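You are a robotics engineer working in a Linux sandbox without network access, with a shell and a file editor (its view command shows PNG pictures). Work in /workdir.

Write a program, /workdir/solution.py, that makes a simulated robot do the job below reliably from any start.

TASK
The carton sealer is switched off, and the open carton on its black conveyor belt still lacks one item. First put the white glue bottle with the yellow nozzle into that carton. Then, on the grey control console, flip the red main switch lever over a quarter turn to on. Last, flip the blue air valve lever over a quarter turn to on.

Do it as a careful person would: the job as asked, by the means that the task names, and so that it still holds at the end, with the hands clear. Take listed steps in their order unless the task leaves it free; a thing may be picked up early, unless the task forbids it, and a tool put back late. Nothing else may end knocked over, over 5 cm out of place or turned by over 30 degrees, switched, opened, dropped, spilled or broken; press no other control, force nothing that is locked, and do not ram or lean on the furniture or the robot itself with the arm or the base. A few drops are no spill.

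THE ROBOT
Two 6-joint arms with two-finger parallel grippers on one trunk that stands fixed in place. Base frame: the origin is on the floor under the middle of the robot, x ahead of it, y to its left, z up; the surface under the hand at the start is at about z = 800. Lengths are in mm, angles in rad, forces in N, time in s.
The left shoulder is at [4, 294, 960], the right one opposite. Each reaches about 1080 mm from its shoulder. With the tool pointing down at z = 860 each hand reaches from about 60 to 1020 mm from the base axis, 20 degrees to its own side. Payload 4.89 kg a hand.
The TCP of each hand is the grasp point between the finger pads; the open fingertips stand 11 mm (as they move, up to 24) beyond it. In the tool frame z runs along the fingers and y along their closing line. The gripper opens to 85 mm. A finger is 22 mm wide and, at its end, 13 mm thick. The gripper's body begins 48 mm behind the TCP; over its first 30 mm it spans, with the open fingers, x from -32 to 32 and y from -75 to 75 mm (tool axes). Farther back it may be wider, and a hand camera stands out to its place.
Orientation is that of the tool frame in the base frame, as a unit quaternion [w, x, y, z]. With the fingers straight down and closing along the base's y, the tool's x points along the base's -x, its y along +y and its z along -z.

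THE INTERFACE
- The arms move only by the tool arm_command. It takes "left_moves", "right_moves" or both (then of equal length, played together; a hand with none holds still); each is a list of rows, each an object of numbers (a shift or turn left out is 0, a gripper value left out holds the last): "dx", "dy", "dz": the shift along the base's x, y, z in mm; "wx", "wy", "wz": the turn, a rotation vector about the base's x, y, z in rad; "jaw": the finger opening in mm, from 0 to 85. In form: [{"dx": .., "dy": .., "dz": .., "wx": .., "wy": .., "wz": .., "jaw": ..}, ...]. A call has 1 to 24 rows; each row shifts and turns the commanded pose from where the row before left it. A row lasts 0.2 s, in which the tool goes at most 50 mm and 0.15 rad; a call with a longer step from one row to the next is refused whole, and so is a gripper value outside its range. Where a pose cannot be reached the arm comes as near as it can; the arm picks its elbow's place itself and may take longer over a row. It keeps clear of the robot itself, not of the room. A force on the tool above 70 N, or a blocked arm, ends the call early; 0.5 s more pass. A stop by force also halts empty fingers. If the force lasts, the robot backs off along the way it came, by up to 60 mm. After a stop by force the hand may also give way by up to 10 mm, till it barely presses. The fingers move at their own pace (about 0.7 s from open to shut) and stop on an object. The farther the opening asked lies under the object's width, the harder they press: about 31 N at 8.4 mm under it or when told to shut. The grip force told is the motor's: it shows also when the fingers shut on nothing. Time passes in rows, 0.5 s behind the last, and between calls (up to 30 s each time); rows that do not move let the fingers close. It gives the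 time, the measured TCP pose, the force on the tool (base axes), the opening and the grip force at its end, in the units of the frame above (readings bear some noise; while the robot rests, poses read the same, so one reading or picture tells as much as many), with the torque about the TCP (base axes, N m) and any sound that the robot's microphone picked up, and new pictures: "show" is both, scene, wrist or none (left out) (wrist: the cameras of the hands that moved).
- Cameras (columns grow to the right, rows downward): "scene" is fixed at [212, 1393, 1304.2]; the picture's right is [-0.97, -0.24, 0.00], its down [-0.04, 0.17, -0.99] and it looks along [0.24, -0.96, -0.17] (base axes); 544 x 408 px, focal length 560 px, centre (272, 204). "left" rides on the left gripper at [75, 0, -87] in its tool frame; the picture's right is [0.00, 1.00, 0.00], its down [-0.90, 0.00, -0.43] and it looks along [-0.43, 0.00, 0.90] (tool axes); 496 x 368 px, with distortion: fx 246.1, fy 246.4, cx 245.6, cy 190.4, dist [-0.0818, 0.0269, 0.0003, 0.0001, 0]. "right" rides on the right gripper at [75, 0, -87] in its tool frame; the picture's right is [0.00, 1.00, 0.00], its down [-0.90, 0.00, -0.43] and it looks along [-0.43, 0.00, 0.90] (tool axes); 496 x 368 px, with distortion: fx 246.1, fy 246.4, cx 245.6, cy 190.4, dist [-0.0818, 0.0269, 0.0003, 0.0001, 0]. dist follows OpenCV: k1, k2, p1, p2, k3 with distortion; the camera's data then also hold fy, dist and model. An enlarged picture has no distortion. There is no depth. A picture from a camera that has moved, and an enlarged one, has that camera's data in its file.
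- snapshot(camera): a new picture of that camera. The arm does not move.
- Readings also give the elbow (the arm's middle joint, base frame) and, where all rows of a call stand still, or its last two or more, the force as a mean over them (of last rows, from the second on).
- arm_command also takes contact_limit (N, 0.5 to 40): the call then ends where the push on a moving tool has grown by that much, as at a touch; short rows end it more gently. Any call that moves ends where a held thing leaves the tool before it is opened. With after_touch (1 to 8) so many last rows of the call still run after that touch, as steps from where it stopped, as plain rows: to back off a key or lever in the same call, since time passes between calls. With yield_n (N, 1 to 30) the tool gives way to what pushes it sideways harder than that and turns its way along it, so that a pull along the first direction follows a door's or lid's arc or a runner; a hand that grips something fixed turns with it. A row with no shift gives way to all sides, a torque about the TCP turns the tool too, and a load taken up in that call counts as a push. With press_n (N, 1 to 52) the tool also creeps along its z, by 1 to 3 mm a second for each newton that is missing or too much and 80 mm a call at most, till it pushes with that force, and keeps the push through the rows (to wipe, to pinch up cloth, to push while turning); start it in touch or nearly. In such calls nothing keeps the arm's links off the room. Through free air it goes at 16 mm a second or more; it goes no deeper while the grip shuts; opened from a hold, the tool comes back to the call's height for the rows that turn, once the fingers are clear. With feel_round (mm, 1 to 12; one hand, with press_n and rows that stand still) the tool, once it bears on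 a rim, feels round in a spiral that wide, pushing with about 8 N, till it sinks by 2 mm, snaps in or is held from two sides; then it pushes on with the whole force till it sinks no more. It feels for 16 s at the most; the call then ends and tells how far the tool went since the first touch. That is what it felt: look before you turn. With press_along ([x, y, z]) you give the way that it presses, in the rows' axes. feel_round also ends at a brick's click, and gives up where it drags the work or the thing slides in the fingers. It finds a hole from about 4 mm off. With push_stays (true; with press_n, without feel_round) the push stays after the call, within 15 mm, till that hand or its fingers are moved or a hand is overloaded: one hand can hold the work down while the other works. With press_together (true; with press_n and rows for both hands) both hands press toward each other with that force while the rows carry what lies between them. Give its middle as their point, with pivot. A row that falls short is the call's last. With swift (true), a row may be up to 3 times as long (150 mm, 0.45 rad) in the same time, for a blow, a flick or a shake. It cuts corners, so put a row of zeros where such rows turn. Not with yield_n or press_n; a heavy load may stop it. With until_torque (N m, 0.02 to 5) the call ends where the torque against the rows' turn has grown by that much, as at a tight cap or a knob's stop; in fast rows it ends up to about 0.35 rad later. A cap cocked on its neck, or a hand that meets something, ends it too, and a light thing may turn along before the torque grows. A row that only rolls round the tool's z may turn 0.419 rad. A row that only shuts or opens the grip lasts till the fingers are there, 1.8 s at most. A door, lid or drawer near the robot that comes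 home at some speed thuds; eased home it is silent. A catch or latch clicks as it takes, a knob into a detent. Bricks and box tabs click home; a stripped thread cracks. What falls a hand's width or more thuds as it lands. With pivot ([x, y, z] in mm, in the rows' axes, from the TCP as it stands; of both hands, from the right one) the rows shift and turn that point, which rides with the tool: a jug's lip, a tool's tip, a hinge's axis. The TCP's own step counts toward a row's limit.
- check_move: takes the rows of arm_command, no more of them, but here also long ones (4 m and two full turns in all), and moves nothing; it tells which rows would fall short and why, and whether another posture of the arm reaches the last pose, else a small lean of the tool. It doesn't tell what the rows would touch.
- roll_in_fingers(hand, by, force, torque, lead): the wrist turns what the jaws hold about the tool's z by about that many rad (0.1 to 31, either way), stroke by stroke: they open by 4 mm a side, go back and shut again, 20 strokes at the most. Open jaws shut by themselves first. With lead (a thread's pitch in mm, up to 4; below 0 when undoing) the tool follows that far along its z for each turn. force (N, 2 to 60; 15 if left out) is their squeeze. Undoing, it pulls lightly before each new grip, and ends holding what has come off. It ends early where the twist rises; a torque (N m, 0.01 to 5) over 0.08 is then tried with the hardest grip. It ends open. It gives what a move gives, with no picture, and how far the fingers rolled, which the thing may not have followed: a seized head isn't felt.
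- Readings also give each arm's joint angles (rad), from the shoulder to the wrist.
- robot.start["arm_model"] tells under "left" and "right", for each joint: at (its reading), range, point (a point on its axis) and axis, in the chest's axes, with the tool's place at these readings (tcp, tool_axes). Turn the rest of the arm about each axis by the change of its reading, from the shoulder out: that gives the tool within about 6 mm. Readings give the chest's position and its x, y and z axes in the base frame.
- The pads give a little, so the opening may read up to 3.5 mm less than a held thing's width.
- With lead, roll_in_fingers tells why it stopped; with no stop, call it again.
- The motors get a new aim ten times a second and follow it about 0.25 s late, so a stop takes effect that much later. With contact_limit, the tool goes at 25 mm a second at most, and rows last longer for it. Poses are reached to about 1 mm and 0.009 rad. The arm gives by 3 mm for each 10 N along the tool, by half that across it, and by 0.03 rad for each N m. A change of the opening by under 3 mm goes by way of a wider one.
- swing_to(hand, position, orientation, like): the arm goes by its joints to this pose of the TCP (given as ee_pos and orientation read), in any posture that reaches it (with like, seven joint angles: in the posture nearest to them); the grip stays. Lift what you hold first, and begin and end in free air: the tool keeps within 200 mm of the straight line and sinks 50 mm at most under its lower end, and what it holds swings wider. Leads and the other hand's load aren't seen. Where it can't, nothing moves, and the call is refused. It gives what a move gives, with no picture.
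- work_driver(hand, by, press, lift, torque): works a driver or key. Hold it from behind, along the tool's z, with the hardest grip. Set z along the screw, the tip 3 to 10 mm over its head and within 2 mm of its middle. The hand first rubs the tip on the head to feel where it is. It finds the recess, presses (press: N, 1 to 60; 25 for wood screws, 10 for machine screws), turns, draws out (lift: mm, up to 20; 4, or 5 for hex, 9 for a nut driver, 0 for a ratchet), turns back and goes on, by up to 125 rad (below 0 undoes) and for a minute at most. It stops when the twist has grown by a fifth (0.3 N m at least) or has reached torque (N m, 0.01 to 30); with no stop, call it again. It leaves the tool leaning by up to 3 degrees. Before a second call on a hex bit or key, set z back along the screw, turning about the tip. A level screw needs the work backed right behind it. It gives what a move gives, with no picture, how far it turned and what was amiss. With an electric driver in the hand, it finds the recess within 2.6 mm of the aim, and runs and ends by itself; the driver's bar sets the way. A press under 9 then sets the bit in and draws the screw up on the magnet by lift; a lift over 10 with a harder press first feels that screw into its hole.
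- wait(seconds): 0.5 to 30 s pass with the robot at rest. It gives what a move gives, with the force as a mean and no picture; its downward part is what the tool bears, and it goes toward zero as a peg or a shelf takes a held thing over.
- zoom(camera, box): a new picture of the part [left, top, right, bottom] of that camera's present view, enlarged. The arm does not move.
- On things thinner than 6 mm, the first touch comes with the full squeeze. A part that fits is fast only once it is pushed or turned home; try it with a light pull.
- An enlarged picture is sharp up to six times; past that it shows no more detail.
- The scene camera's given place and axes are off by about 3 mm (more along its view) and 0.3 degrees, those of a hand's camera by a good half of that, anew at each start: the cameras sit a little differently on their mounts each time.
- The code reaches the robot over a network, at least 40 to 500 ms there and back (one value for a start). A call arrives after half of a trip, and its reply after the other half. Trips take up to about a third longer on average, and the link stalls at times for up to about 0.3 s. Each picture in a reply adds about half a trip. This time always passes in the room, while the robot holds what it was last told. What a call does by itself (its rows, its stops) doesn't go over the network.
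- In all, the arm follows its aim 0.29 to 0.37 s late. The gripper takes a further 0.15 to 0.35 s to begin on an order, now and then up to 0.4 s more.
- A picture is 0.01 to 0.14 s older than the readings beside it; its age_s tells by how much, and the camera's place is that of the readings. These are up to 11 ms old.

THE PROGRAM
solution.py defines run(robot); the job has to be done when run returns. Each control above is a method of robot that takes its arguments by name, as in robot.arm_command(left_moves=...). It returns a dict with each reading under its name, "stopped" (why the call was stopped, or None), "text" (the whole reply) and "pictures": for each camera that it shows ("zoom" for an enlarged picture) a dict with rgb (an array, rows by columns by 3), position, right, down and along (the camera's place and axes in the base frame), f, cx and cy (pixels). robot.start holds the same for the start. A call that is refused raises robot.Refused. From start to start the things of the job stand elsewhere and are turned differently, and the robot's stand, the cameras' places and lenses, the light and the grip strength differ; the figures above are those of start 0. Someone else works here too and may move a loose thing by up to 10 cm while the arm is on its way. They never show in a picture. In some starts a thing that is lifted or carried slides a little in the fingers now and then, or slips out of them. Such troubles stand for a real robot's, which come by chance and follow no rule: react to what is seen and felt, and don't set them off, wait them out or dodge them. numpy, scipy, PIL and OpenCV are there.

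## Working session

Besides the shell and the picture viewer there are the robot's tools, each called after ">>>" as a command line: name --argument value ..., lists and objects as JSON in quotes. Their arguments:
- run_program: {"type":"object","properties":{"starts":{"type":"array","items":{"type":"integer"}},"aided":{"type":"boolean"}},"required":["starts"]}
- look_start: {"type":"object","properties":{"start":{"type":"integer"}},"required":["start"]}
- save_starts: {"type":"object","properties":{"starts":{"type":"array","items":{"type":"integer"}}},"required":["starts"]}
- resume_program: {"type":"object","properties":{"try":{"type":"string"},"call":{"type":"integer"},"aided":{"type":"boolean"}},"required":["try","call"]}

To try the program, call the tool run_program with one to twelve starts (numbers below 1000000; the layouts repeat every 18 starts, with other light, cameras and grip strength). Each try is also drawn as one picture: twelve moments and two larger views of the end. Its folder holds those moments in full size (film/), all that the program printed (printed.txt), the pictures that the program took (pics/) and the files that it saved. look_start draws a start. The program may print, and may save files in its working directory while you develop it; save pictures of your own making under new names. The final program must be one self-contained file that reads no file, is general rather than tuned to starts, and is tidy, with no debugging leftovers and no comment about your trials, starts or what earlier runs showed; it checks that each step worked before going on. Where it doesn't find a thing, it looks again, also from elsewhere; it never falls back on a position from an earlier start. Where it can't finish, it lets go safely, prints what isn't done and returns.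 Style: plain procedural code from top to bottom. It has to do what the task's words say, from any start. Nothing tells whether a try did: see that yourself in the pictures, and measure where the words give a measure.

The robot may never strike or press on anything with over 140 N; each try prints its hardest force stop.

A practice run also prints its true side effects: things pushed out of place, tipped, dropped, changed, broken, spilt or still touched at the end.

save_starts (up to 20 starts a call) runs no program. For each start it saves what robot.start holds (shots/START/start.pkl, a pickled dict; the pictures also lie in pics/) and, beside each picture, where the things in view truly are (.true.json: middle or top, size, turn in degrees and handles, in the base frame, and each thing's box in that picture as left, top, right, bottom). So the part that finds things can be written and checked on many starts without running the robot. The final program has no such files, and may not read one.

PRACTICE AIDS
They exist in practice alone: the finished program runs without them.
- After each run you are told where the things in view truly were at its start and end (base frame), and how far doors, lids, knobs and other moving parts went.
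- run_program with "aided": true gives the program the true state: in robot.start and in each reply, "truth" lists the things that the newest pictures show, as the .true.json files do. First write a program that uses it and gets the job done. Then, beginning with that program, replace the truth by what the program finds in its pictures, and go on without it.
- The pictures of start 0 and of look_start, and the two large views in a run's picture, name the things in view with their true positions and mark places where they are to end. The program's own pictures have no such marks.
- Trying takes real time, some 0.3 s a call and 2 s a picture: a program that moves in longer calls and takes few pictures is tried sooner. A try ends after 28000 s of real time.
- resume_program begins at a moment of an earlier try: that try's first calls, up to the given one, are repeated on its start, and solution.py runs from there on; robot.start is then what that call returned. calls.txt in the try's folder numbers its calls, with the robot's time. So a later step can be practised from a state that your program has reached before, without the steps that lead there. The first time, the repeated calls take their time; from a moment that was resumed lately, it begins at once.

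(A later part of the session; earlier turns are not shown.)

```bash
cd /workdir && ls && wc -l src/*.py && cat mk.sh summ.py drop.py && ls runs | tail -20
```

```text
body.py
body_lever.py
data.py
dev.py
drop.py
feas.py
geo.py
ik.py
kin.py
layouts.json
lib_dev.py
log.txt
mk.sh
mont.py
pics
runs
shots
solution.py
src
start0
summ.py
tplan.py
v.py
view
   40 src/a_head.py
  132 src/b_kin.py
   76 src/c_plan.py
  106 src/d_move.py
  126 src/e_cam.py
  236 src/f_find.py
  237 src/g_job.py
  953 total
cat src/*.py > solution.py
[ "$1" = final ] || cat dev.py $1 >> solution.py
python3 -c "exec(open('solution.py').read())"
import sys,glob,re
pat=sys.argv[2] if len(sys.argv)>2 else 'STOP|HEARD|FORCE|False|None|TRUTH (craft|open|back|lead|trail|front)|measure_carton|choose_hand|put_back|stand_up'
for d in sorted(glob.glob(f'runs/{sys.argv[1]}_start*'),key=lambda d:int(d.split('start')[1])):
    print('==',d,'layout',int(d.split('start')[1])%18,open(d+'/printed.txt').read().strip()[-200:])
    for l in open(d+'/log.txt'):
        if re.search(pat,l) and not re.search('torque grew|HEARD click|carton_moved  -> False',l):
            print(re.sub(r' +',' ',l.rstrip()).replace('TRUTH ','T:').replace('craft glue ','').replace('stopped in row','row')[:110])

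_carry = carry; _drops = [0]
import random
def carry(robot, hand, poses, step, upright, seat):
    r = _carry(robot, hand, poses, step, upright, seat)
    if _drops[0] < 2 and step == (30, 40)[_drops[0]]:
        _drops[0] += 1
        a = random.uniform(0, 6.28); play(robot, hand, [{'wx': .08 * np.cos(a), 'wy': .08 * np.sin(a)}] * 2)
        log('DEV DROP'); set_jaw(robot, hand, 60); set_jaw(robot, hand, 0); return False
    return r
008_start26
008_start4
008_start40
009_start0
009_start1
010_start0
010_start16
011_start0
011_start16
012_start1
012_start11
012_start2
012_start3
012_start4
012_start5
012_start6
012_start7
013_start13
013_start5
013_start9
```

```bash
cd /workdir && cat src/a_head.py src/b_kin.py src/c_plan.py
```

```text
"""Put the glue bottle into the open carton on the belt, then turn on the main switch and the air valve.

Lengths are in mm and angles in rad, in the robot's base frame.
"""
import cv2
import numpy as np
from scipy import ndimage
from scipy.optimize import least_squares, minimize
from scipy.spatial.transform import Rotation

UP = np.array([0.0, 0.0, 1.0])
BENCH_Z = 800.0

# Boxes are (middle, axes as rows, half sizes): the bench, and the layer over it that loose things may fill.
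BENCH = ([700, 0, BENCH_Z - 110], np.eye(3), [500, 1500, 100])
BENCH_THINGS = ([700, 0, BENCH_Z + 80], np.eye(3), [500, 1500, 80])

# The arms: the right one mirrors the left one.
SIDE = {"left": 1.0, "right": -1.0}
SHOULDER = np.array([60.0, 420.0, 960.0])
UPPER_ARM, FOREARM, WRIST_OFFSET, WRIST_LINK, TOOL_LENGTH = 425.0, 392.0, 134.0, 100.0, 242.0
JOINT_LOW = np.array([-2.9, -1.6, 0.2, -1.1, -2.9, -3.0])
JOINT_HIGH = np.array([2.9, 1.9, 2.8, 4.7, 2.9, 3.0])
PARKING = {"left": ((400, 680, 1400), -0.75), "right": ((400, -400, 1400), 0.75)}  # TCP and heading

# The bottle, measured from its foot.
BOTTLE_HEIGHT, CAP_HEIGHT, CAP_WIDTH = 175.0, 141.0, 28.0
CAP_ON_PADS = 11.0  # how far beyond the TCP the middle of the cap is held

# The carton. Each side: outward direction, distance, half length, height of the fold, inward lean of the flap.
CARTON_FLOOR, CARTON_RIM, FLAP_LENGTH = 814.0, 1178.0, 116.0
CARTON_SIDES = (((1, 0), 179.0, 117.0, 1057.0, 0.30), ((-1, 0), 179.0, 117.0, 1057.0, 0.05),
                ((0, 1), 118.5, 178.0, 1062.0, -0.05), ((0, -1), 118.5, 178.0, 1062.0, -0.035))


# The levers: the height of the console's face, and that of the TCP when it grips a bar.
LEVER_FOOT, LEVER_GRIP = 860.0, 896.0

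# From the main switch: the corner of the sealer's guard, and the bare strip of bench before the console.
GUARD_CORNER, BARE_BENCH = np.array([-80.0, -405.0]), np.array([-255.0, 20.0])

# ---------------------------------------------------------------- geometry of the arms

def turn(axis, angle):
    return Rotation.from_rotvec(np.asarray(axis, float) * angle).as_matrix()


def unit(v):
    return np.asarray(v, float) / np.linalg.norm(v)


def aim(heading, tilt=0.0, roll=0.0):
    """Tool axes: fingers down, tilted toward the heading, then rolled about their own line."""
    return turn(UP, heading) @ turn([0, -1, 0], tilt) @ np.diag([-1.0, 1.0, -1.0]) @ turn(UP, roll)


def heading_from_shoulder(hand, point):
    return np.arctan2(point[1] - SHOULDER[1] * SIDE[hand], point[0] - SHOULDER[0])


def forward(hand, joints):
    """TCPs, tool axes and the arm's skeleton for an array of postures."""
    q1, q2, q3, q4, q5, q6 = np.atleast_2d(joints).T[:, :, None]
    out = np.hstack([np.cos(q1), -np.sin(q1), 0 * q1])
    side = np.hstack([np.sin(q1), np.cos(q1), 0 * q1])
    elbow = SHOULDER + UPPER_ARM * (out * np.sin(q2) + UP * np.cos(q2))
    wrist1 = elbow + FOREARM * (out * np.sin(q2 + q3) + UP * np.cos(q2 + q3)) - 7 * side
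    pitch = q2 + q3 - q4
    link = out * np.cos(pitch) - UP * np.sin(pitch)
    normal = out * np.sin(pitch) + UP * np.cos(pitch)
    wrist2 = wrist1 - (WRIST_OFFSET - 7) * side
    wrist3 = wrist2 + WRIST_LINK * link
    z = -side * np.cos(q5) - normal * np.sin(q5)
    x = -link * np.cos(q6) - (side * np.sin(q5) - normal * np.cos(q5)) * np.sin(q6)
    mirror = np.array([1.0, SIDE[hand], 1.0])
    axes = np.stack([x * mirror, np.cross(z, x) * mirror * SIDE[hand], z * mirror], -1)
    skeleton = [v * mirror for v in (SHOULDER + 0 * out, side, elbow, wrist1, wrist2, wrist3)]
    return (wrist3 + TOOL_LENGTH * z) * mirror, axes, skeleton


def tool_pose(hand, joints):
    tcp, axes, _ = forward(hand, joints)
    return tcp[0], axes[0]


def inverse(hand, tcp, axes):
    """The elbow-up posture for a tool pose, or None where it is out of reach."""
    mirror = np.diag([1.0, SIDE[hand], 1.0])
    x, _, z = (mirror @ axes @ mirror).T
    wrist = mirror @ np.asarray(tcp, float) - TOOL_LENGTH * z - SHOULDER
    radius = np.hypot(wrist[0], wrist[1])
    if radius < WRIST_OFFSET + 20:
        return None
    heading = np.arctan2(wrist[1], wrist[0]) + np.arcsin(WRIST_OFFSET / radius)
    out = np.array([np.cos(heading), np.sin(heading), 0.0])
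    side = np.cross(UP, out)
    link = unit(np.cross(z, side))
    far, high = (wrist - WRIST_LINK * link) @ out, (wrist - WRIST_LINK * link)[2]
    bend = (far ** 2 + high ** 2 - UPPER_ARM ** 2 - FOREARM ** 2) / (2 * UPPER_ARM * FOREARM)
    if abs(bend) > 1:
        return None
    q3 = np.arccos(bend)
    q2 = np.arctan2(far, high) - np.arctan2(FOREARM * np.sin(q3), UPPER_ARM + FOREARM * bend)
    q4 = (q2 + q3 - np.arctan2(-link[2], link @ out) + 1.3) % (2 * np.pi) - 1.3
    q6 = np.arctan2(x @ np.cross(z, link), -x @ link)
    joints = np.array([-heading, q2, q3, q4, np.arccos(-z @ side), q6])
    return joints if np.all((joints >= JOINT_LOW) & (joints <= JOINT_HIGH)) else None


def ball_chain(start, end, radius, count):
    return [(*point, radius) for point in np.linspace(start, end, count)]


def hand_balls(jaw):
    """Balls (x, y, z, radius) in the tool frame that cover the hand and its camera."""
    balls = ball_chain((0, 0, -262), (0, 0, -130), 41, 8) + ball_chain((0, 0, -110), (0, 0, -80), 36, 2)
    balls += [(81, 0, -101, 22), (55, 0, -113, 14), (-45, 0, -112, 18), (-45, 0, -94, 18)]
    for s in (1, -1):
        balls += ball_chain((0, s * 57, -90), (0, s * max(57, jaw / 2 + 18), -42), 19, 4)
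        balls += ball_chain((0, s * (jaw / 2 + 14), -35), (0, s * (jaw / 2 + 5), 12), 14, 4)
    return np.array(balls, float)


def bottle_balls(cap, foot):
    """Balls that cover the bottle, whichever way it faces."""
    return np.array(ball_chain(foot + 0.15 * (cap - foot), foot + 0.7 * (cap - foot), 36, 5))


def arm_balls(hand, joints, tool_balls):
    """Middles (posture, ball, xyz) and radii of the balls that cover the arm and the tool."""
    tcp, axes, (shoulder, side, elbow, wrist1, wrist2, wrist3) = forward(hand, joints)
    links = ((shoulder - 138 * side, elbow - 138 * side, 56, 6), (elbow - 138 * side, elbow, 60, 3),
             (0.85 * elbow + 0.15 * wrist1 - 6 * side, wrist1, 41, 16), (wrist1 + 20 * side, wrist2, 42, 7),
             (1.15 * wrist2 - 0.15 * wrist3, wrist3, 42, 6))
    middles = [np.linspace(a, b, count, axis=1) for a, b, _, count in links]
    middles.append(tcp[:, None] + np.einsum("nij,kj->nki", axes, tool_balls[:, :3]))
    radii = [np.full(count, radius) for _, _, radius, count in links] + [tool_balls[:, 3]]
    return np.concatenate(middles, 1), np.concatenate(radii)


def carton_panels(carton):
    """The four walls and four flaps as boxes: (middle, axes as rows, half sizes)."""
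    spin = turn(UP, carton[2])
    panels = []
    for outward, distance, half, fold, lean in CARTON_SIDES:
        out = spin @ [*outward, 0]
        along = np.cross(UP, out)
        foot = np.array([carton[0], carton[1], BENCH_Z]) + distance * out
        rise = UP * np.cos(lean) - out * np.sin(lean)
        wall = (fold - BENCH_Z) / 2
        panels.append((foot + wall * UP, [along, UP, out], [half, wall, 2.5]))
        panels.append((foot + 2 * wall * UP + rise * FLAP_LENGTH / 2, [along, rise, np.cross(along, rise)],
                       [half, FLAP_LENGTH / 2, 2.5]))
    return panels


def clearances(hand, joints, tool_balls, boxes):
    """The gap from every ball of the arm to the nearest box, for an array of postures."""
    middles, radii = arm_balls(hand, joints, tool_balls)
    centre, axes, half = (np.array([box[i] for box in boxes], float) for i in range(3))
    beyond = np.abs(np.einsum("nkbj,bij->nkbi", middles[:, :, None] - centre, axes)) - half
    distance = np.linalg.norm(np.maximum(beyond, 0), axis=-1) + np.minimum(beyond.max(-1), 0)
    return distance.min(-1) - radii


def with_slopes(function):
    """For a function of an array of points: its value and its Jacobian at one point."""
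    def slopes(x):
        values = function(np.vstack([x, x + 1e-5 * np.eye(len(x))]))
        return (values[1:] - values[0]).T / 1e-5
    return (lambda x: function(x[None])[0]), slopes


# ---------------------------------------------------------------- planning the way into the carton

LEAST_GAP, EASY_GAP = 7.0, 20.0
RELEASE_JAW = 48.0


def plan_release(hand, carton, boxes):
    """The posture that brings a bottle, hanging upright by its cap, lowest into the carton.

    Returns the posture and the height that is then left under the bottle, or None.
    """
    tool = hand_balls(RELEASE_JAW)
    spin = turn(UP, carton[2])[:2, :2]

    def cap_of(x):
        tcp, axes, _ = forward(hand, x[:, :6])
        return tcp + CAP_ON_PADS * axes[:, :, 2], axes

    def cost(x):
        cap, axes = cap_of(x)
        return (cap[:, 2] - 50 * x[:, 6] - 60 * axes[:, 2, 2] ** 2 * 0.5 + 0.3 * x[:, 5] ** 2)[:, None] / 100

    def limits(x):
        cap, axes = cap_of(x)
        inside = np.abs((cap[:, :2] - carton[:2]) @ spin)
        level = 0.02 - np.abs(axes[:, 2, 1])
        return np.column_stack([clearances(hand, x[:, :6], tool, boxes) / 100 - x[:, 6:],
                                ([130, 70] - inside) / 100, (cap[:, 2] - CAP_HEIGHT - CARTON_FLOOR + 6) / 100,
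                                level, -axes[:, 2, 2] - 0.85])

    cost_at, cost_slopes = with_slopes(cost)
    limits_at, limit_slopes = with_slopes(limits)
    heading = heading_from_shoulder(hand, carton)
    near = carton[:2] - 50 * np.array([np.cos(heading), np.sin(heading)])
    best = None
    for roll in np.linspace(-2.8, 2.8, 9):
        for height in (1030, 1110):
            seeds = (inverse(hand, [*near, height], aim(heading, tilt, roll)) for tilt in np.arange(0, 1.0, 0.1))
            seed = next((q for q in seeds if q is not None), None)
            if seed is None:
                continue
            found = minimize(lambda x: cost_at(x)[0], [*seed, LEAST_GAP / 100], jac=lambda x: cost_slopes(x)[0],
                             method="SLSQP", constraints=dict(type="ineq", fun=limits_at, jac=limit_slopes),
                             bounds=[*zip(JOINT_LOW, JOINT_HIGH), (LEAST_GAP / 100, EASY_GAP / 100)],
                             options=dict(maxiter=60, ftol=1e-4))
            if limits_at(found.x).min() > -0.005 and (best is None or found.fun < best.fun):
                best = found
    if best is None:
        return None
    return best.x[:6], cap_of(best.x[None])[0][0, 2] - CAP_HEIGHT - CARTON_FLOOR


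def plan_way_out(hand, release, cap, foot, boxes):
    """Postures that lift the held bottle (cap and foot in the tool frame) from the release posture over the rim."""
    tool = np.vstack([hand_balls(RELEASE_JAW), bottle_balls(cap, foot)])
    way = [release]
    tcp, axes = tool_pose(hand, release)
    height = tcp[2]
    while (tcp + axes @ foot)[2] < CARTON_RIM + 50 and len(way) < 40:
        height += 18
        wanted = min(EASY_GAP + 5, LEAST_GAP + 3 * len(way))

        def misfit(q):
            tcps, frames, _ = forward(hand, q)
            lean = (frames @ unit(cap - foot))[:, :2]
            return np.column_stack([tcps[:, 2] - height, 6 * lean, (q - way[-1]) * [150, 40, 40, 40, 40, 30],
                                    2 * np.maximum(0, wanted - clearances(hand, q, tool, boxes)),
                                    30 * np.maximum(0, 0.35 - q[:, 2])])

        misfit_at, misfit_slopes = with_slopes(misfit)
        seed = np.clip(way[-1], JOINT_LOW + 1e-4, JOINT_HIGH - 1e-4)
        way.append(least_squares(misfit_at, seed, misfit_slopes, (JOINT_LOW, JOINT_HIGH), max_nfev=30).x)
        tcp, axes = tool_pose(hand, way[-1])
    return np.array(way), clearances(hand, np.array(way), tool, boxes).min(1)
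```

```bash
cd /workdir && cat src/d_move.py src/e_cam.py
```

```text
# ---------------------------------------------------------------- moving

latest = {}  # the newest readings
obstacles = {}  # lists of boxes, by name, that long moves keep clear of


def note(reply):
    """Keep a reply's readings, and with each of its pictures the places of the arms."""
    latest.pop("heard", None)
    latest.update(reply)
    for picture in reply.get("pictures", {}).values():
        picture["arms"] = [arm_balls(hand, joints_now(hand), hand_balls(width_now(hand))) for hand in SIDE]
    return reply


def pose_now(hand):
    w, x, y, z = latest[hand + "_orientation"]
    return np.array(latest[hand + "_ee_pos"], float), Rotation.from_quat([x, y, z, w]).as_matrix()


def joints_now(hand):
    return np.array(latest[hand + "_joint angles"], float)[[0, 1, 3, 4, 5, 6]]


def width_now(hand):
    return latest[hand + "_width"]


def look(robot, camera):
    return note(robot.snapshot(camera=camera))["pictures"][camera]


def play(robot, hand, rows, **options):
    """Run rows, in as many calls as they need. False if a call was stopped."""
    for first in range(0, len(rows), 24):
        try:
            if note(robot.arm_command(**{hand + "_moves": rows[first:first + 24]}, **options))["stopped"]:
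                return False
        except robot.Refused:
            return False
    return True


def rows_through(hand, poses, step):
    """Rows that lead from the present pose through the given ones, at most step mm at a time."""
    rows = []
    here, facing = pose_now(hand)
    for tcp, axes in poses:
        shift, spin = tcp - here, Rotation.from_matrix(axes @ facing.T).as_rotvec()
        count = int(max(np.linalg.norm(shift) / step, np.linalg.norm(spin) / min(0.14, step / 220))) + 1
        rows += [dict(zip(("dx", "dy", "dz", "wx", "wy", "wz"), map(float, np.r_[shift, spin] / count)))] * count
        here, facing = tcp, axes
    return rows


def move(robot, hand, poses, step=45.0, **options):
    """Move through the poses. True if the hand arrived."""
    ran = play(robot, hand, rows_through(hand, poses, step), **options)
    return ran and np.linalg.norm(pose_now(hand)[0] - poses[-1][0]) < 15


def rise_to(robot, hand, z):
    tcp, axes = pose_now(hand)
    return tcp[2] >= z or move(robot, hand, [(np.array([*tcp[:2], z]), axes)], 30)


def set_jaw(robot, hand, opening):
    play(robot, hand, [{"jaw": float(opening)}, {}])
    return width_now(hand)


def joint_line(start, end):
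    return np.linspace(start, end, int(np.abs((end - start) * [2.5, 2.5, 1.5, 1, 1, 1]).max() / 0.13) + 2)[1:]


def route(hand, goal, tool):
    """Poses that lead to a posture, leaning the arm back as far as is needed to pass the obstacles."""
    line = joint_line(joints_now(hand), goal)
    arch = np.sin(np.linspace(0, np.pi, len(line) + 1))[1:, None] * [0, -1, 0, -1, 0, 0]
    ways = [line + height * arch for height in np.arange(0, 0.8, 0.05)]
    boxes = sum(obstacles.values(), [BENCH_THINGS])
    gaps = [np.minimum(clearances(hand, way, tool, boxes).min(1), 50).sum() for way in ways]
    best = next(way for way, gap in zip(ways, gaps) if gap > max(gaps) - 10)
    return [tool_pose(hand, joints) for joints in best]


def posture_for(hand, tcp, axes):
    """The posture for a pose, or None where it is out of reach or too near an obstacle."""
    joints = inverse(hand, tcp, axes)
    if joints is None or clearances(hand, joints, hand_balls(85), sum(obstacles.values(), [BENCH])).min() < 0:
        return None
    return joints


def travel(robot, hand, tcp, axes):
    """Take a hand to a pose through free air. True if it arrived."""
    goal = posture_for(hand, tcp, axes)
    return goal is not None and move(robot, hand, route(hand, goal, hand_balls(85)))


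def park(robot, hand):
    """Draw a hand back to its own side, with its camera toward the belt."""
    tcp, heading = PARKING[hand]
    if np.linalg.norm(pose_now(hand)[0] - tcp) > 10:
        travel(robot, hand, tcp, aim(heading, 0.8))

# ---------------------------------------------------------------- pictures

# Middle hue and its spread in degrees, least saturation, least brightness.
COLOURS = {"yellow": (53, 16, 0.33, 0.15), "brown": (27, 12, 0.42, 0.03),
           "red": (0, 18, 0.38, 0.12), "blue": (222, 20, 0.28, 0.10)}


def coloured(picture, name):
    """1 where the picture has this colour, after taking out the camera's colour cast."""
    if "hsv" not in picture:
        rgb = cv2.GaussianBlur(np.asarray(picture["rgb"], np.float32) / 255, (0, 0), 0.6)
        high, low = rgb.max(2), rgb.min(2)
        grey = (low > 0.7 * high) & (high > 0.25) & (high < 0.95)
        if grey.mean() > 0.03:
            cast = np.median(rgb[grey] / rgb[grey].mean(1, keepdims=True), axis=0)
            rgb = rgb / cast
        picture["hsv"] = cv2.cvtColor(rgb, cv2.COLOR_RGB2HSV)
    if name not in picture:
        hue, saturation, value = np.moveaxis(picture["hsv"], 2, 0)
        middle, spread, least_saturation, least_value = COLOURS[name]
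        near = np.abs((hue - middle + 180) % 360 - 180) < spread
        picture[name] = (near & (saturation > least_saturation) & (value > least_value)).astype(np.float32)
    return picture[name]


def blobs(mask, least, most):
    """Middles of the mask's patches of this many pixels."""
    _, _, stats, middles = cv2.connectedComponentsWithStats(mask.astype(np.uint8))
    return [middle for middle, area in zip(middles[1:], stats[1:, cv2.CC_STAT_AREA]) if least <= area <= most]


def project(picture, points):
    """Pixels (column, row) of points in the base frame; NaN behind the camera."""
    offset = np.asarray(points, float) - picture["position"]
    depth = offset @ picture["along"]
    depth = np.where(depth > 10, depth, np.nan)
    x, y = offset @ picture["right"] / depth, offset @ picture["down"] / depth
    k1, k2, p1, p2, k3 = picture.get("dist", np.zeros(5))
    r2 = np.minimum(x * x + y * y, 2.5)
    gain = 1 + r2 * (k1 + r2 * (k2 + r2 * k3))
    x, y = x * gain + 2 * p1 * x * y + p2 * (r2 + 2 * x * x), y * gain + p1 * (r2 + 2 * y * y) + 2 * p2 * x * y
    return np.stack([picture["cx"] + picture["f"] * x, picture["cy"] + picture.get("fy", picture["f"]) * y], -1) - 0.5


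def at_height(picture, pixel, z):
    """The point at height z that this pixel shows."""
    lens = np.array([[picture["f"], 0, picture["cx"] - 0.5],
                     [0, picture.get("fy", picture["f"]), picture["cy"] - 0.5], [0, 0, 1]])
    distortion = np.asarray(picture.get("dist", np.zeros(5)), float)
    x, y = cv2.undistortPoints(np.array([[pixel]], float), lens, distortion)[0, 0]
    line = np.asarray(picture["along"]) + x * np.asarray(picture["right"]) + y * np.asarray(picture["down"])
    return picture["position"] + line * (z - picture["position"][2]) / min(line[2], -1e-3)


def sample(picture, image, points, outside=0.0):
    """The values of an image made from the picture, where it shows these points."""
    pixels = np.nan_to_num(project(picture, points), nan=-9.0)
    return ndimage.map_coordinates(image, [pixels[..., 1], pixels[..., 0]], order=1, cval=outside)


def uncovered(picture):
    """1 where the robot's arms do not hide the room."""
    if "uncovered" not in picture:
        mask = np.ones(picture["rgb"].shape[:2], np.float32)
        for middles, radii in picture["arms"]:
            depths = (middles[0] - picture["position"]) @ picture["along"]
            for pixel, radius, depth in zip(project(picture, middles[0]), radii, depths):
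                if depth > radius + 25 and np.abs(pixel).max() < 5000:
                    size = picture["f"] * (radius + 0.012 * depth) / depth
                    cv2.circle(mask, (int(pixel[0]), int(pixel[1])), int(size), 0, -1)
        picture["uncovered"] = mask
    return picture["uncovered"]


def rings(*profile):
    """Points round the z axis, at the given (radius, height) pairs."""
    angles = np.linspace(0, 2 * np.pi, 20, endpoint=False)
    return np.array([(radius * np.cos(a), radius * np.sin(a), z) for radius, z in profile for a in angles])


def match(picture, colour, parts, counted=None):
    """How well the outline of some convex parts (arrays of points) agrees with a patch of colour: 0 to 1."""
    mask = coloured(picture, colour)
    corners = [project(picture, part) for part in parts]
    every = np.vstack(corners)
    if not np.isfinite(every).all():
        return 0.0
    margin = 2 + 0.25 * np.ptp(every, axis=0).min()
    low = np.maximum(every.min(0) - margin, 0).astype(int)
    high = np.minimum(every.max(0) + margin + 1, mask.shape[::-1]).astype(int)
    if (high - low).min() < 2:
        return 0.0
    fine = np.zeros(4 * (high - low)[::-1], np.uint8)
    for pixels in corners:
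        cv2.fillConvexPoly(fine, cv2.convexHull((64 * (pixels - low) + 24).astype(np.int32)), 255, shift=4)
    drawn = cv2.resize(fine, None, fx=0.25, fy=0.25, interpolation=cv2.INTER_AREA) / 255
    window = np.s_[low[1]:high[1], low[0]:high[0]]
    seen = mask[window]
    if counted is not None:
        drawn, seen = drawn * counted[window], seen * counted[window]
    both = (drawn * seen).sum()
    return both / (drawn.sum() + seen.sum() - both + 1)


def edge_match(picture, points):
    """The share of a convex thing's outline that runs along an edge in the picture."""
    if "slopes" not in picture:
        light = np.log(np.asarray(picture["rgb"], np.float32).mean(2) + 25)
        picture["slopes"] = [ndimage.gaussian_filter(light, 1.1, order) for order in ((0, 1), (1, 0))]
    hull = cv2.convexHull(np.nan_to_num(project(picture, points)).astype(np.float32))[:, 0]
    hull = np.vstack([hull, hull[:1]])
    run = np.r_[0, np.cumsum(np.linalg.norm(np.diff(hull, axis=0), axis=1))]
    x, y = (np.interp(np.linspace(0, run[-1], 70), run, hull[:, i]) for i in (0, 1))
    heading = np.arctan2(np.gradient(y), np.gradient(x))
    dx, dy = (ndimage.map_coordinates(slope, [y, x], order=1) for slope in picture["slopes"])
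    across, along = dx * np.sin(heading) - dy * np.cos(heading), dx * np.cos(heading) + dy * np.sin(heading)
    return np.mean(np.maximum(np.abs(across) - 1.5 * np.abs(along), 0) / (np.hypot(dx, dy) + 0.02))


def climb(score, guess, steps):
    """The values near the guess that score best, and that score."""
    simplex = np.vstack([np.zeros(len(steps)), np.eye(len(steps))])
    found = minimize(lambda x: -score(guess + x * steps), simplex[0], method="Nelder-Mead",
                     options=dict(initial_simplex=simplex, xatol=0.03, fatol=1e-3, maxfev=250))
    return guess + found.x * steps, -found.fun
```

```bash
cd /workdir && cat src/f_find.py
```

```text
# ---------------------------------------------------------------- finding the carton

def box_corners(middle, axes, half):
    signs = np.array([(x, y, z) for x in (-1, 1) for y in (-1, 1) for z in (-1, 1)])
    return middle + (signs * half) @ np.array(axes)


CARTON_BOXES = [box_corners(*panel) for panel in carton_panels([0, 0, 0])]
CARTON_PARTS = [np.vstack(CARTON_BOXES[::2])] + CARTON_BOXES[1::2]
CARTON_EDGES = np.vstack([middle + half[1] * axes[1] + np.linspace(-0.9, 0.9, 40)[:, None] * half[0] * axes[0]
                          for middle, axes, half in carton_panels([0, 0, 0])[1::2]])


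def placed(points, pose):
    """Points of a thing that stands at (x, y, turn)."""
    return points @ turn(UP, pose[2]).T + [pose[0], pose[1], 0]


def carton_match(picture, carton):
    return match(picture, "brown", [placed(part, carton) for part in CARTON_PARTS], uncovered(picture))


def on_belt(picture, carton):
    """Whether the surface round the carton is the black belt."""
    ground = placed(np.vstack([rings((radius, BENCH_Z)) for radius in range(140, 300, 20)]), carton)
    bare = sample(picture, uncovered(picture) * (1 - coloured(picture, "brown")), ground) > 0.9
    brightness = picture["hsv"][..., 2]
    dark = sample(picture, brightness, ground) < 0.5 * np.percentile(brightness, 85)
    return (bare & dark).sum() > 0.4 * bare.sum()


def spot_carton(picture):
    """The rough pose (x, y, turn) of the open carton on the belt, or None."""
    grid = np.array([(x, y, 1050.0) for x in range(600, 1300, 70) for y in range(-500, 900, 70)])
    places = grid[sample(picture, coloured(picture, "brown"), grid) > 0.5]
    guesses = [np.array([x, y, spin]) for x, y, _ in places if on_belt(picture, [x, y, 0])
               for spin in np.arange(0, np.pi, np.pi / 6)]
    guesses.sort(key=lambda guess: -carton_match(picture, guess))
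    fits = [climb(lambda pose: carton_match(picture, pose), guess, np.array([30, 30, 0.2])) for guess in guesses[:3]]
    fits = [(pose, score) for pose, score in fits if score > 0.6 and on_belt(picture, pose)]
    return max(fits, key=lambda fit: fit[1])[0] if fits else None


def measure_carton(picture, rough):
    """The carton's pose from its outline and the light cut edges of its flaps, and how well the outline fits."""
    coloured(picture, "brown")
    light = np.log(picture["hsv"][..., 2] + 0.1)
    ridges = cv2.GaussianBlur(np.minimum(cv2.morphologyEx(light, cv2.MORPH_TOPHAT, np.ones((7, 7))), 0.5), (0, 0), 1.2)

    def score(pose):
        return carton_match(picture, pose) + 0.5 * sample(picture, ridges, placed(CARTON_EDGES, pose)).mean()

    rough = climb(lambda pose: carton_match(picture, pose), rough, np.array([30, 30, 0.2]))[0]
    lengthwise = np.array([np.cos(rough[2]), np.sin(rough[2]), 0])
    fits = [climb(score, rough + [0, 0, flip] + shift * lengthwise, np.array([6, 6, 0.03]))
            for flip in (0, np.pi) for shift in (-15, 0, 15)]
    best = max(fits, key=lambda fit: fit[1])[0]
    return best, carton_match(picture, best)


def look_into(robot, carton):
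    """A picture of the carton from as nearly above it as the left arm reaches."""
    heading = heading_from_shoulder("left", carton)
    for back in range(150, 500, 25):
        tcp = np.array([carton[0] - back * np.cos(heading), carton[1] - back * np.sin(heading), 1470])
        axes = aim(heading, 0.45 + back / 520, 2.75)
        posture = posture_for("left", tcp, axes)
        if posture is not None and posture[2] > 0.4 and travel(robot, "left", tcp, axes):
            break
    return look(robot, "left")


def find_carton(robot):
    for y, heading in ((130, -0.2), (350, 0.0), (-50, -0.4), (200, -0.1)):
        travel(robot, "left", [540, y, 1450], aim(heading, 0.35))
        carton = spot_carton(look(robot, "left"))
        for _ in range(0 if carton is None else 3):
            before = carton
            carton, score = measure_carton(look_into(robot, carton), carton)
            if score > 0.72 and np.linalg.norm(carton[:2] - before[:2]) < 35:
                return carton
    return None


def carton_moved(robot, carton, watch):
    """Whether cardboard shows round the carton's top where the earlier pictures in watch have none."""
    surroundings = placed(box_corners([0, 0, 1095], np.eye(3), [310, 250, 95]), carton)
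    for camera, before in watch.items():
        now = look(robot, camera)
        region = np.zeros(now["rgb"].shape[:2], np.float32)
        cv2.fillConvexPoly(region, cv2.convexHull(np.nan_to_num(project(now, surroundings)).astype(np.int32)), 1)
        new = coloured(now, "brown") * (1 - coloured(before, "brown")) * uncovered(now) * uncovered(before) * region
        mm_per_pixel = np.linalg.norm(now["position"] - surroundings.mean(0)) / now["f"]
        area = cv2.morphologyEx(new, cv2.MORPH_OPEN, np.ones((2, 2))).sum() * mm_per_pixel ** 2
        if area > 1500:
            return True
    return False


def shows_bottle_in(picture, carton):
    """Whether the yellow cap is seen through the carton's opening."""
    rim = min(CARTON_RIM, picture["position"][2] - 1)
    least = 150 * (picture["f"] / (picture["position"][2] - CARTON_FLOOR)) ** 2
    for pixel in blobs(coloured(picture, "yellow"), least, 10000):
        passes = np.array([at_height(picture, pixel, z)[:2] for z in (rim, CARTON_FLOOR + CAP_HEIGHT)])
        if np.all(np.abs((passes - carton[:2]) @ turn(UP, carton[2])[:2, :2]) < [160, 105]):
            return True
    return False


# ---------------------------------------------------------------- finding the bottle

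CAP_PARTS = [rings((14, -7), (14.5, 9), (8, 11)), rings((7.3, 9), (3, 34))]
BODY_POINTS = np.vstack([rings((33, -138), (33, -39), (30, -31)) * [1, 0.66, 1], rings((14, -9))])


def cap_match(pictures, cap, axis):
    """How well the worst of the pictures shows the yellow cap with this middle and this direction of the nozzle."""
    across = unit(np.cross(axis, [0.3, 0.5, 0.4]))
    frame = np.array([across, np.cross(axis, across), axis])
    return min(match(picture, "yellow", [cap + part @ frame for part in CAP_PARTS]) for picture in pictures)


def spot_standing(pictures, near=None):
    """The middle of the cap of a bottle that stands on the bench, or None."""
    z = BENCH_Z + CAP_HEIGHT
    guesses = [at_height(pictures[-1], pixel, z + 5) - 5 * UP for pixel in blobs(coloured(pictures[-1], "yellow"), 40, 9000)]
    fits = [climb(lambda xy: cap_match(pictures, [*xy, z], UP), guess[:2], np.array([4.0, 4.0])) for guess in guesses
            if (near is None or np.linalg.norm(guess - near) < 130) and cap_match(pictures, guess, UP) > 0.25]
    xy, score = max(fits, key=lambda fit: fit[1], default=(None, 0))
    return np.array([*xy, z]) if score > 0.6 else None


def bottle_frame(fallen):
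    """Axes (wide way, narrow way, toward the nozzle) of a bottle at (cap x, y, z, heading, slope, roll)."""
    return Rotation.from_euler("ZYX", [fallen[3], -fallen[4], fallen[5]]).as_matrix()[:, [1, 2, 0]]


def fallen_match(pictures, fallen):
    """How well the pictures show the edges of the body and the yellow cap of a bottle in this pose."""
    frame = bottle_frame(fallen)
    body = np.mean([edge_match(picture, fallen[:3] + BODY_POINTS @ frame.T) for picture in pictures])
    return 0.65 * body + 0.35 * np.mean([cap_match([picture], fallen[:3], frame[:, 2]) for picture in pictures])


def measure_fallen(pictures, guess):
    """The best pose of the fallen bottle near a guess, and its score."""
    steps = np.array([5, 5, 5, 0.06, 0.06, 0.3])
    fits = [climb(lambda pose: fallen_match(pictures, pose), np.r_[guess[:5], roll], steps)
            for roll in np.arange(0, np.pi, np.pi / 4)]
    return climb(lambda pose: fallen_match(pictures, pose), max(fits, key=lambda fit: fit[1])[0], -steps)


def spot_fallen(pictures):
    """The pose of a bottle that lies or leans somewhere, or None."""
    first, second = (cv2.blur(coloured(picture, "yellow"), (7, 7)) for picture in pictures[-2:])
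    guesses = []
    for pixel in blobs((second > 0.7) & (second >= cv2.dilate(second, np.ones((7, 7)))), 1, 60):
        line = np.linspace(*(at_height(pictures[-1], pixel, z) for z in (820, 950)), 27)
        yellow = np.minimum(sample(pictures[-2], first, line), 0.8) - 1e-3 * np.arange(27)
        cap = line[yellow.argmax()]
        if yellow.max() > 0.5:
            slopes = (0, np.arcsin((cap[2] - 826) / CAP_HEIGHT)) if cap[2] > 845 else (0,)
            poses = [np.array([*cap, heading, slope, roll]) for heading in np.arange(0, 2 * np.pi, 0.1)
                     for slope in slopes for roll in (0, np.pi / 2)]
            guesses.append(max(((fallen_match(pictures, pose), pose) for pose in poses), key=lambda fit: fit[0]))
    fits = [measure_fallen(pictures, pose) for _, pose in sorted(guesses, key=lambda fit: -fit[0])[:2]]
    pose, score = max(fits, key=lambda fit: fit[1], default=(None, 0))
    return pose if score > 0.43 else None


def confirm_fallen(robot, fallen):
    """The fallen bottle's pose from three near views, or None if they do not bear it out."""
    middle = fallen[:3] - 50 * bottle_frame(fallen)[:, 2]
    pictures = [look(robot, "left") for dx, dy in ((-70, 110), (10, 0), (-70, -110))
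                if travel(robot, "left", [min(middle[0] + dx, 600), middle[1] + dy, middle[2] + 250], aim(0))]
    if len(pictures) < 2:
        return None
    fallen, score = measure_fallen(pictures, fallen)
    return fallen if score > 0.5 else None


def find_bottle(robot):
    """The middle of the standing bottle's cap, or else the pose of the fallen bottle; None for what is not found."""
    pictures = []
    for x, y in ((330, 100), (330, 400), (480, 300), (480, 30), (300, -80), (260, 150), (420, 500), (420, 750)):
        travel(robot, "left", [x, y, 1300], aim(0))
        pictures = pictures[-1:] + [look(robot, "left")]
        if len(pictures) == 2:
            cap = spot_standing(pictures)
            if cap is not None:
                return cap, None
            fallen = spot_fallen(pictures)
            fallen = None if fallen is None else confirm_fallen(robot, fallen)
            if fallen is not None:
                return None, fallen
    return None, None


# ---------------------------------------------------------------- finding the levers

LEVER_PARTS = [rings((20.7, 860), (20.7, 866)), box_corners([0, 0, 878], np.eye(3), [21.5, 5.7, 12.5])]


def lever_match(pictures, colour, lever):
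    return np.mean([match(picture, colour, [placed(part, lever) for part in LEVER_PARTS]) for picture in pictures])


def measure_lever(pictures, colour, xy):
    """The pose (x, y, heading of the bar) of the lever near a place, and how well it fits."""
    guess = max((np.array([*xy[:2], heading]) for heading in np.arange(0, np.pi, np.pi / 8)),
                key=lambda lever: lever_match(pictures, colour, lever))
    return climb(lambda lever: lever_match(pictures, colour, lever), guess, np.array([3, 3, 0.15]))


def spot_levers(picture):
    """The red lever in its yellow ring and the blue one beside it, or None."""
    found = {}
    for colour in ("red", "blue"):
        places = [at_height(picture, pixel, 875) for pixel in blobs(coloured(picture, colour), 100, 5000)]
        found[colour] = [measure_lever([picture], colour, place) for place in places]
    pairs = [(min(red_score, blue_score), red, blue) for red, red_score in found["red"] for blue, blue_score in found["blue"]
             if 50 < np.linalg.norm(red[:2] - blue[:2]) < 150
             and sample(picture, coloured(picture, "yellow"), placed(rings((25, LEVER_FOOT)), red)).mean() > 0.35]
    score, red, blue = max(pairs, key=lambda pair: pair[0], default=(0, None, None))
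    return {"red": red, "blue": blue} if score > 0.65 else None


def find_levers(robot):
    for tcp in ((440, -150, 1170), (380, -280, 1200), (480, -100, 1100), (440, -150, 1300)):
        travel(robot, "right", tcp, aim(0, 0.2))
        levers = spot_levers(look(robot, "right"))
        if levers is not None:
            return levers
    return None
```

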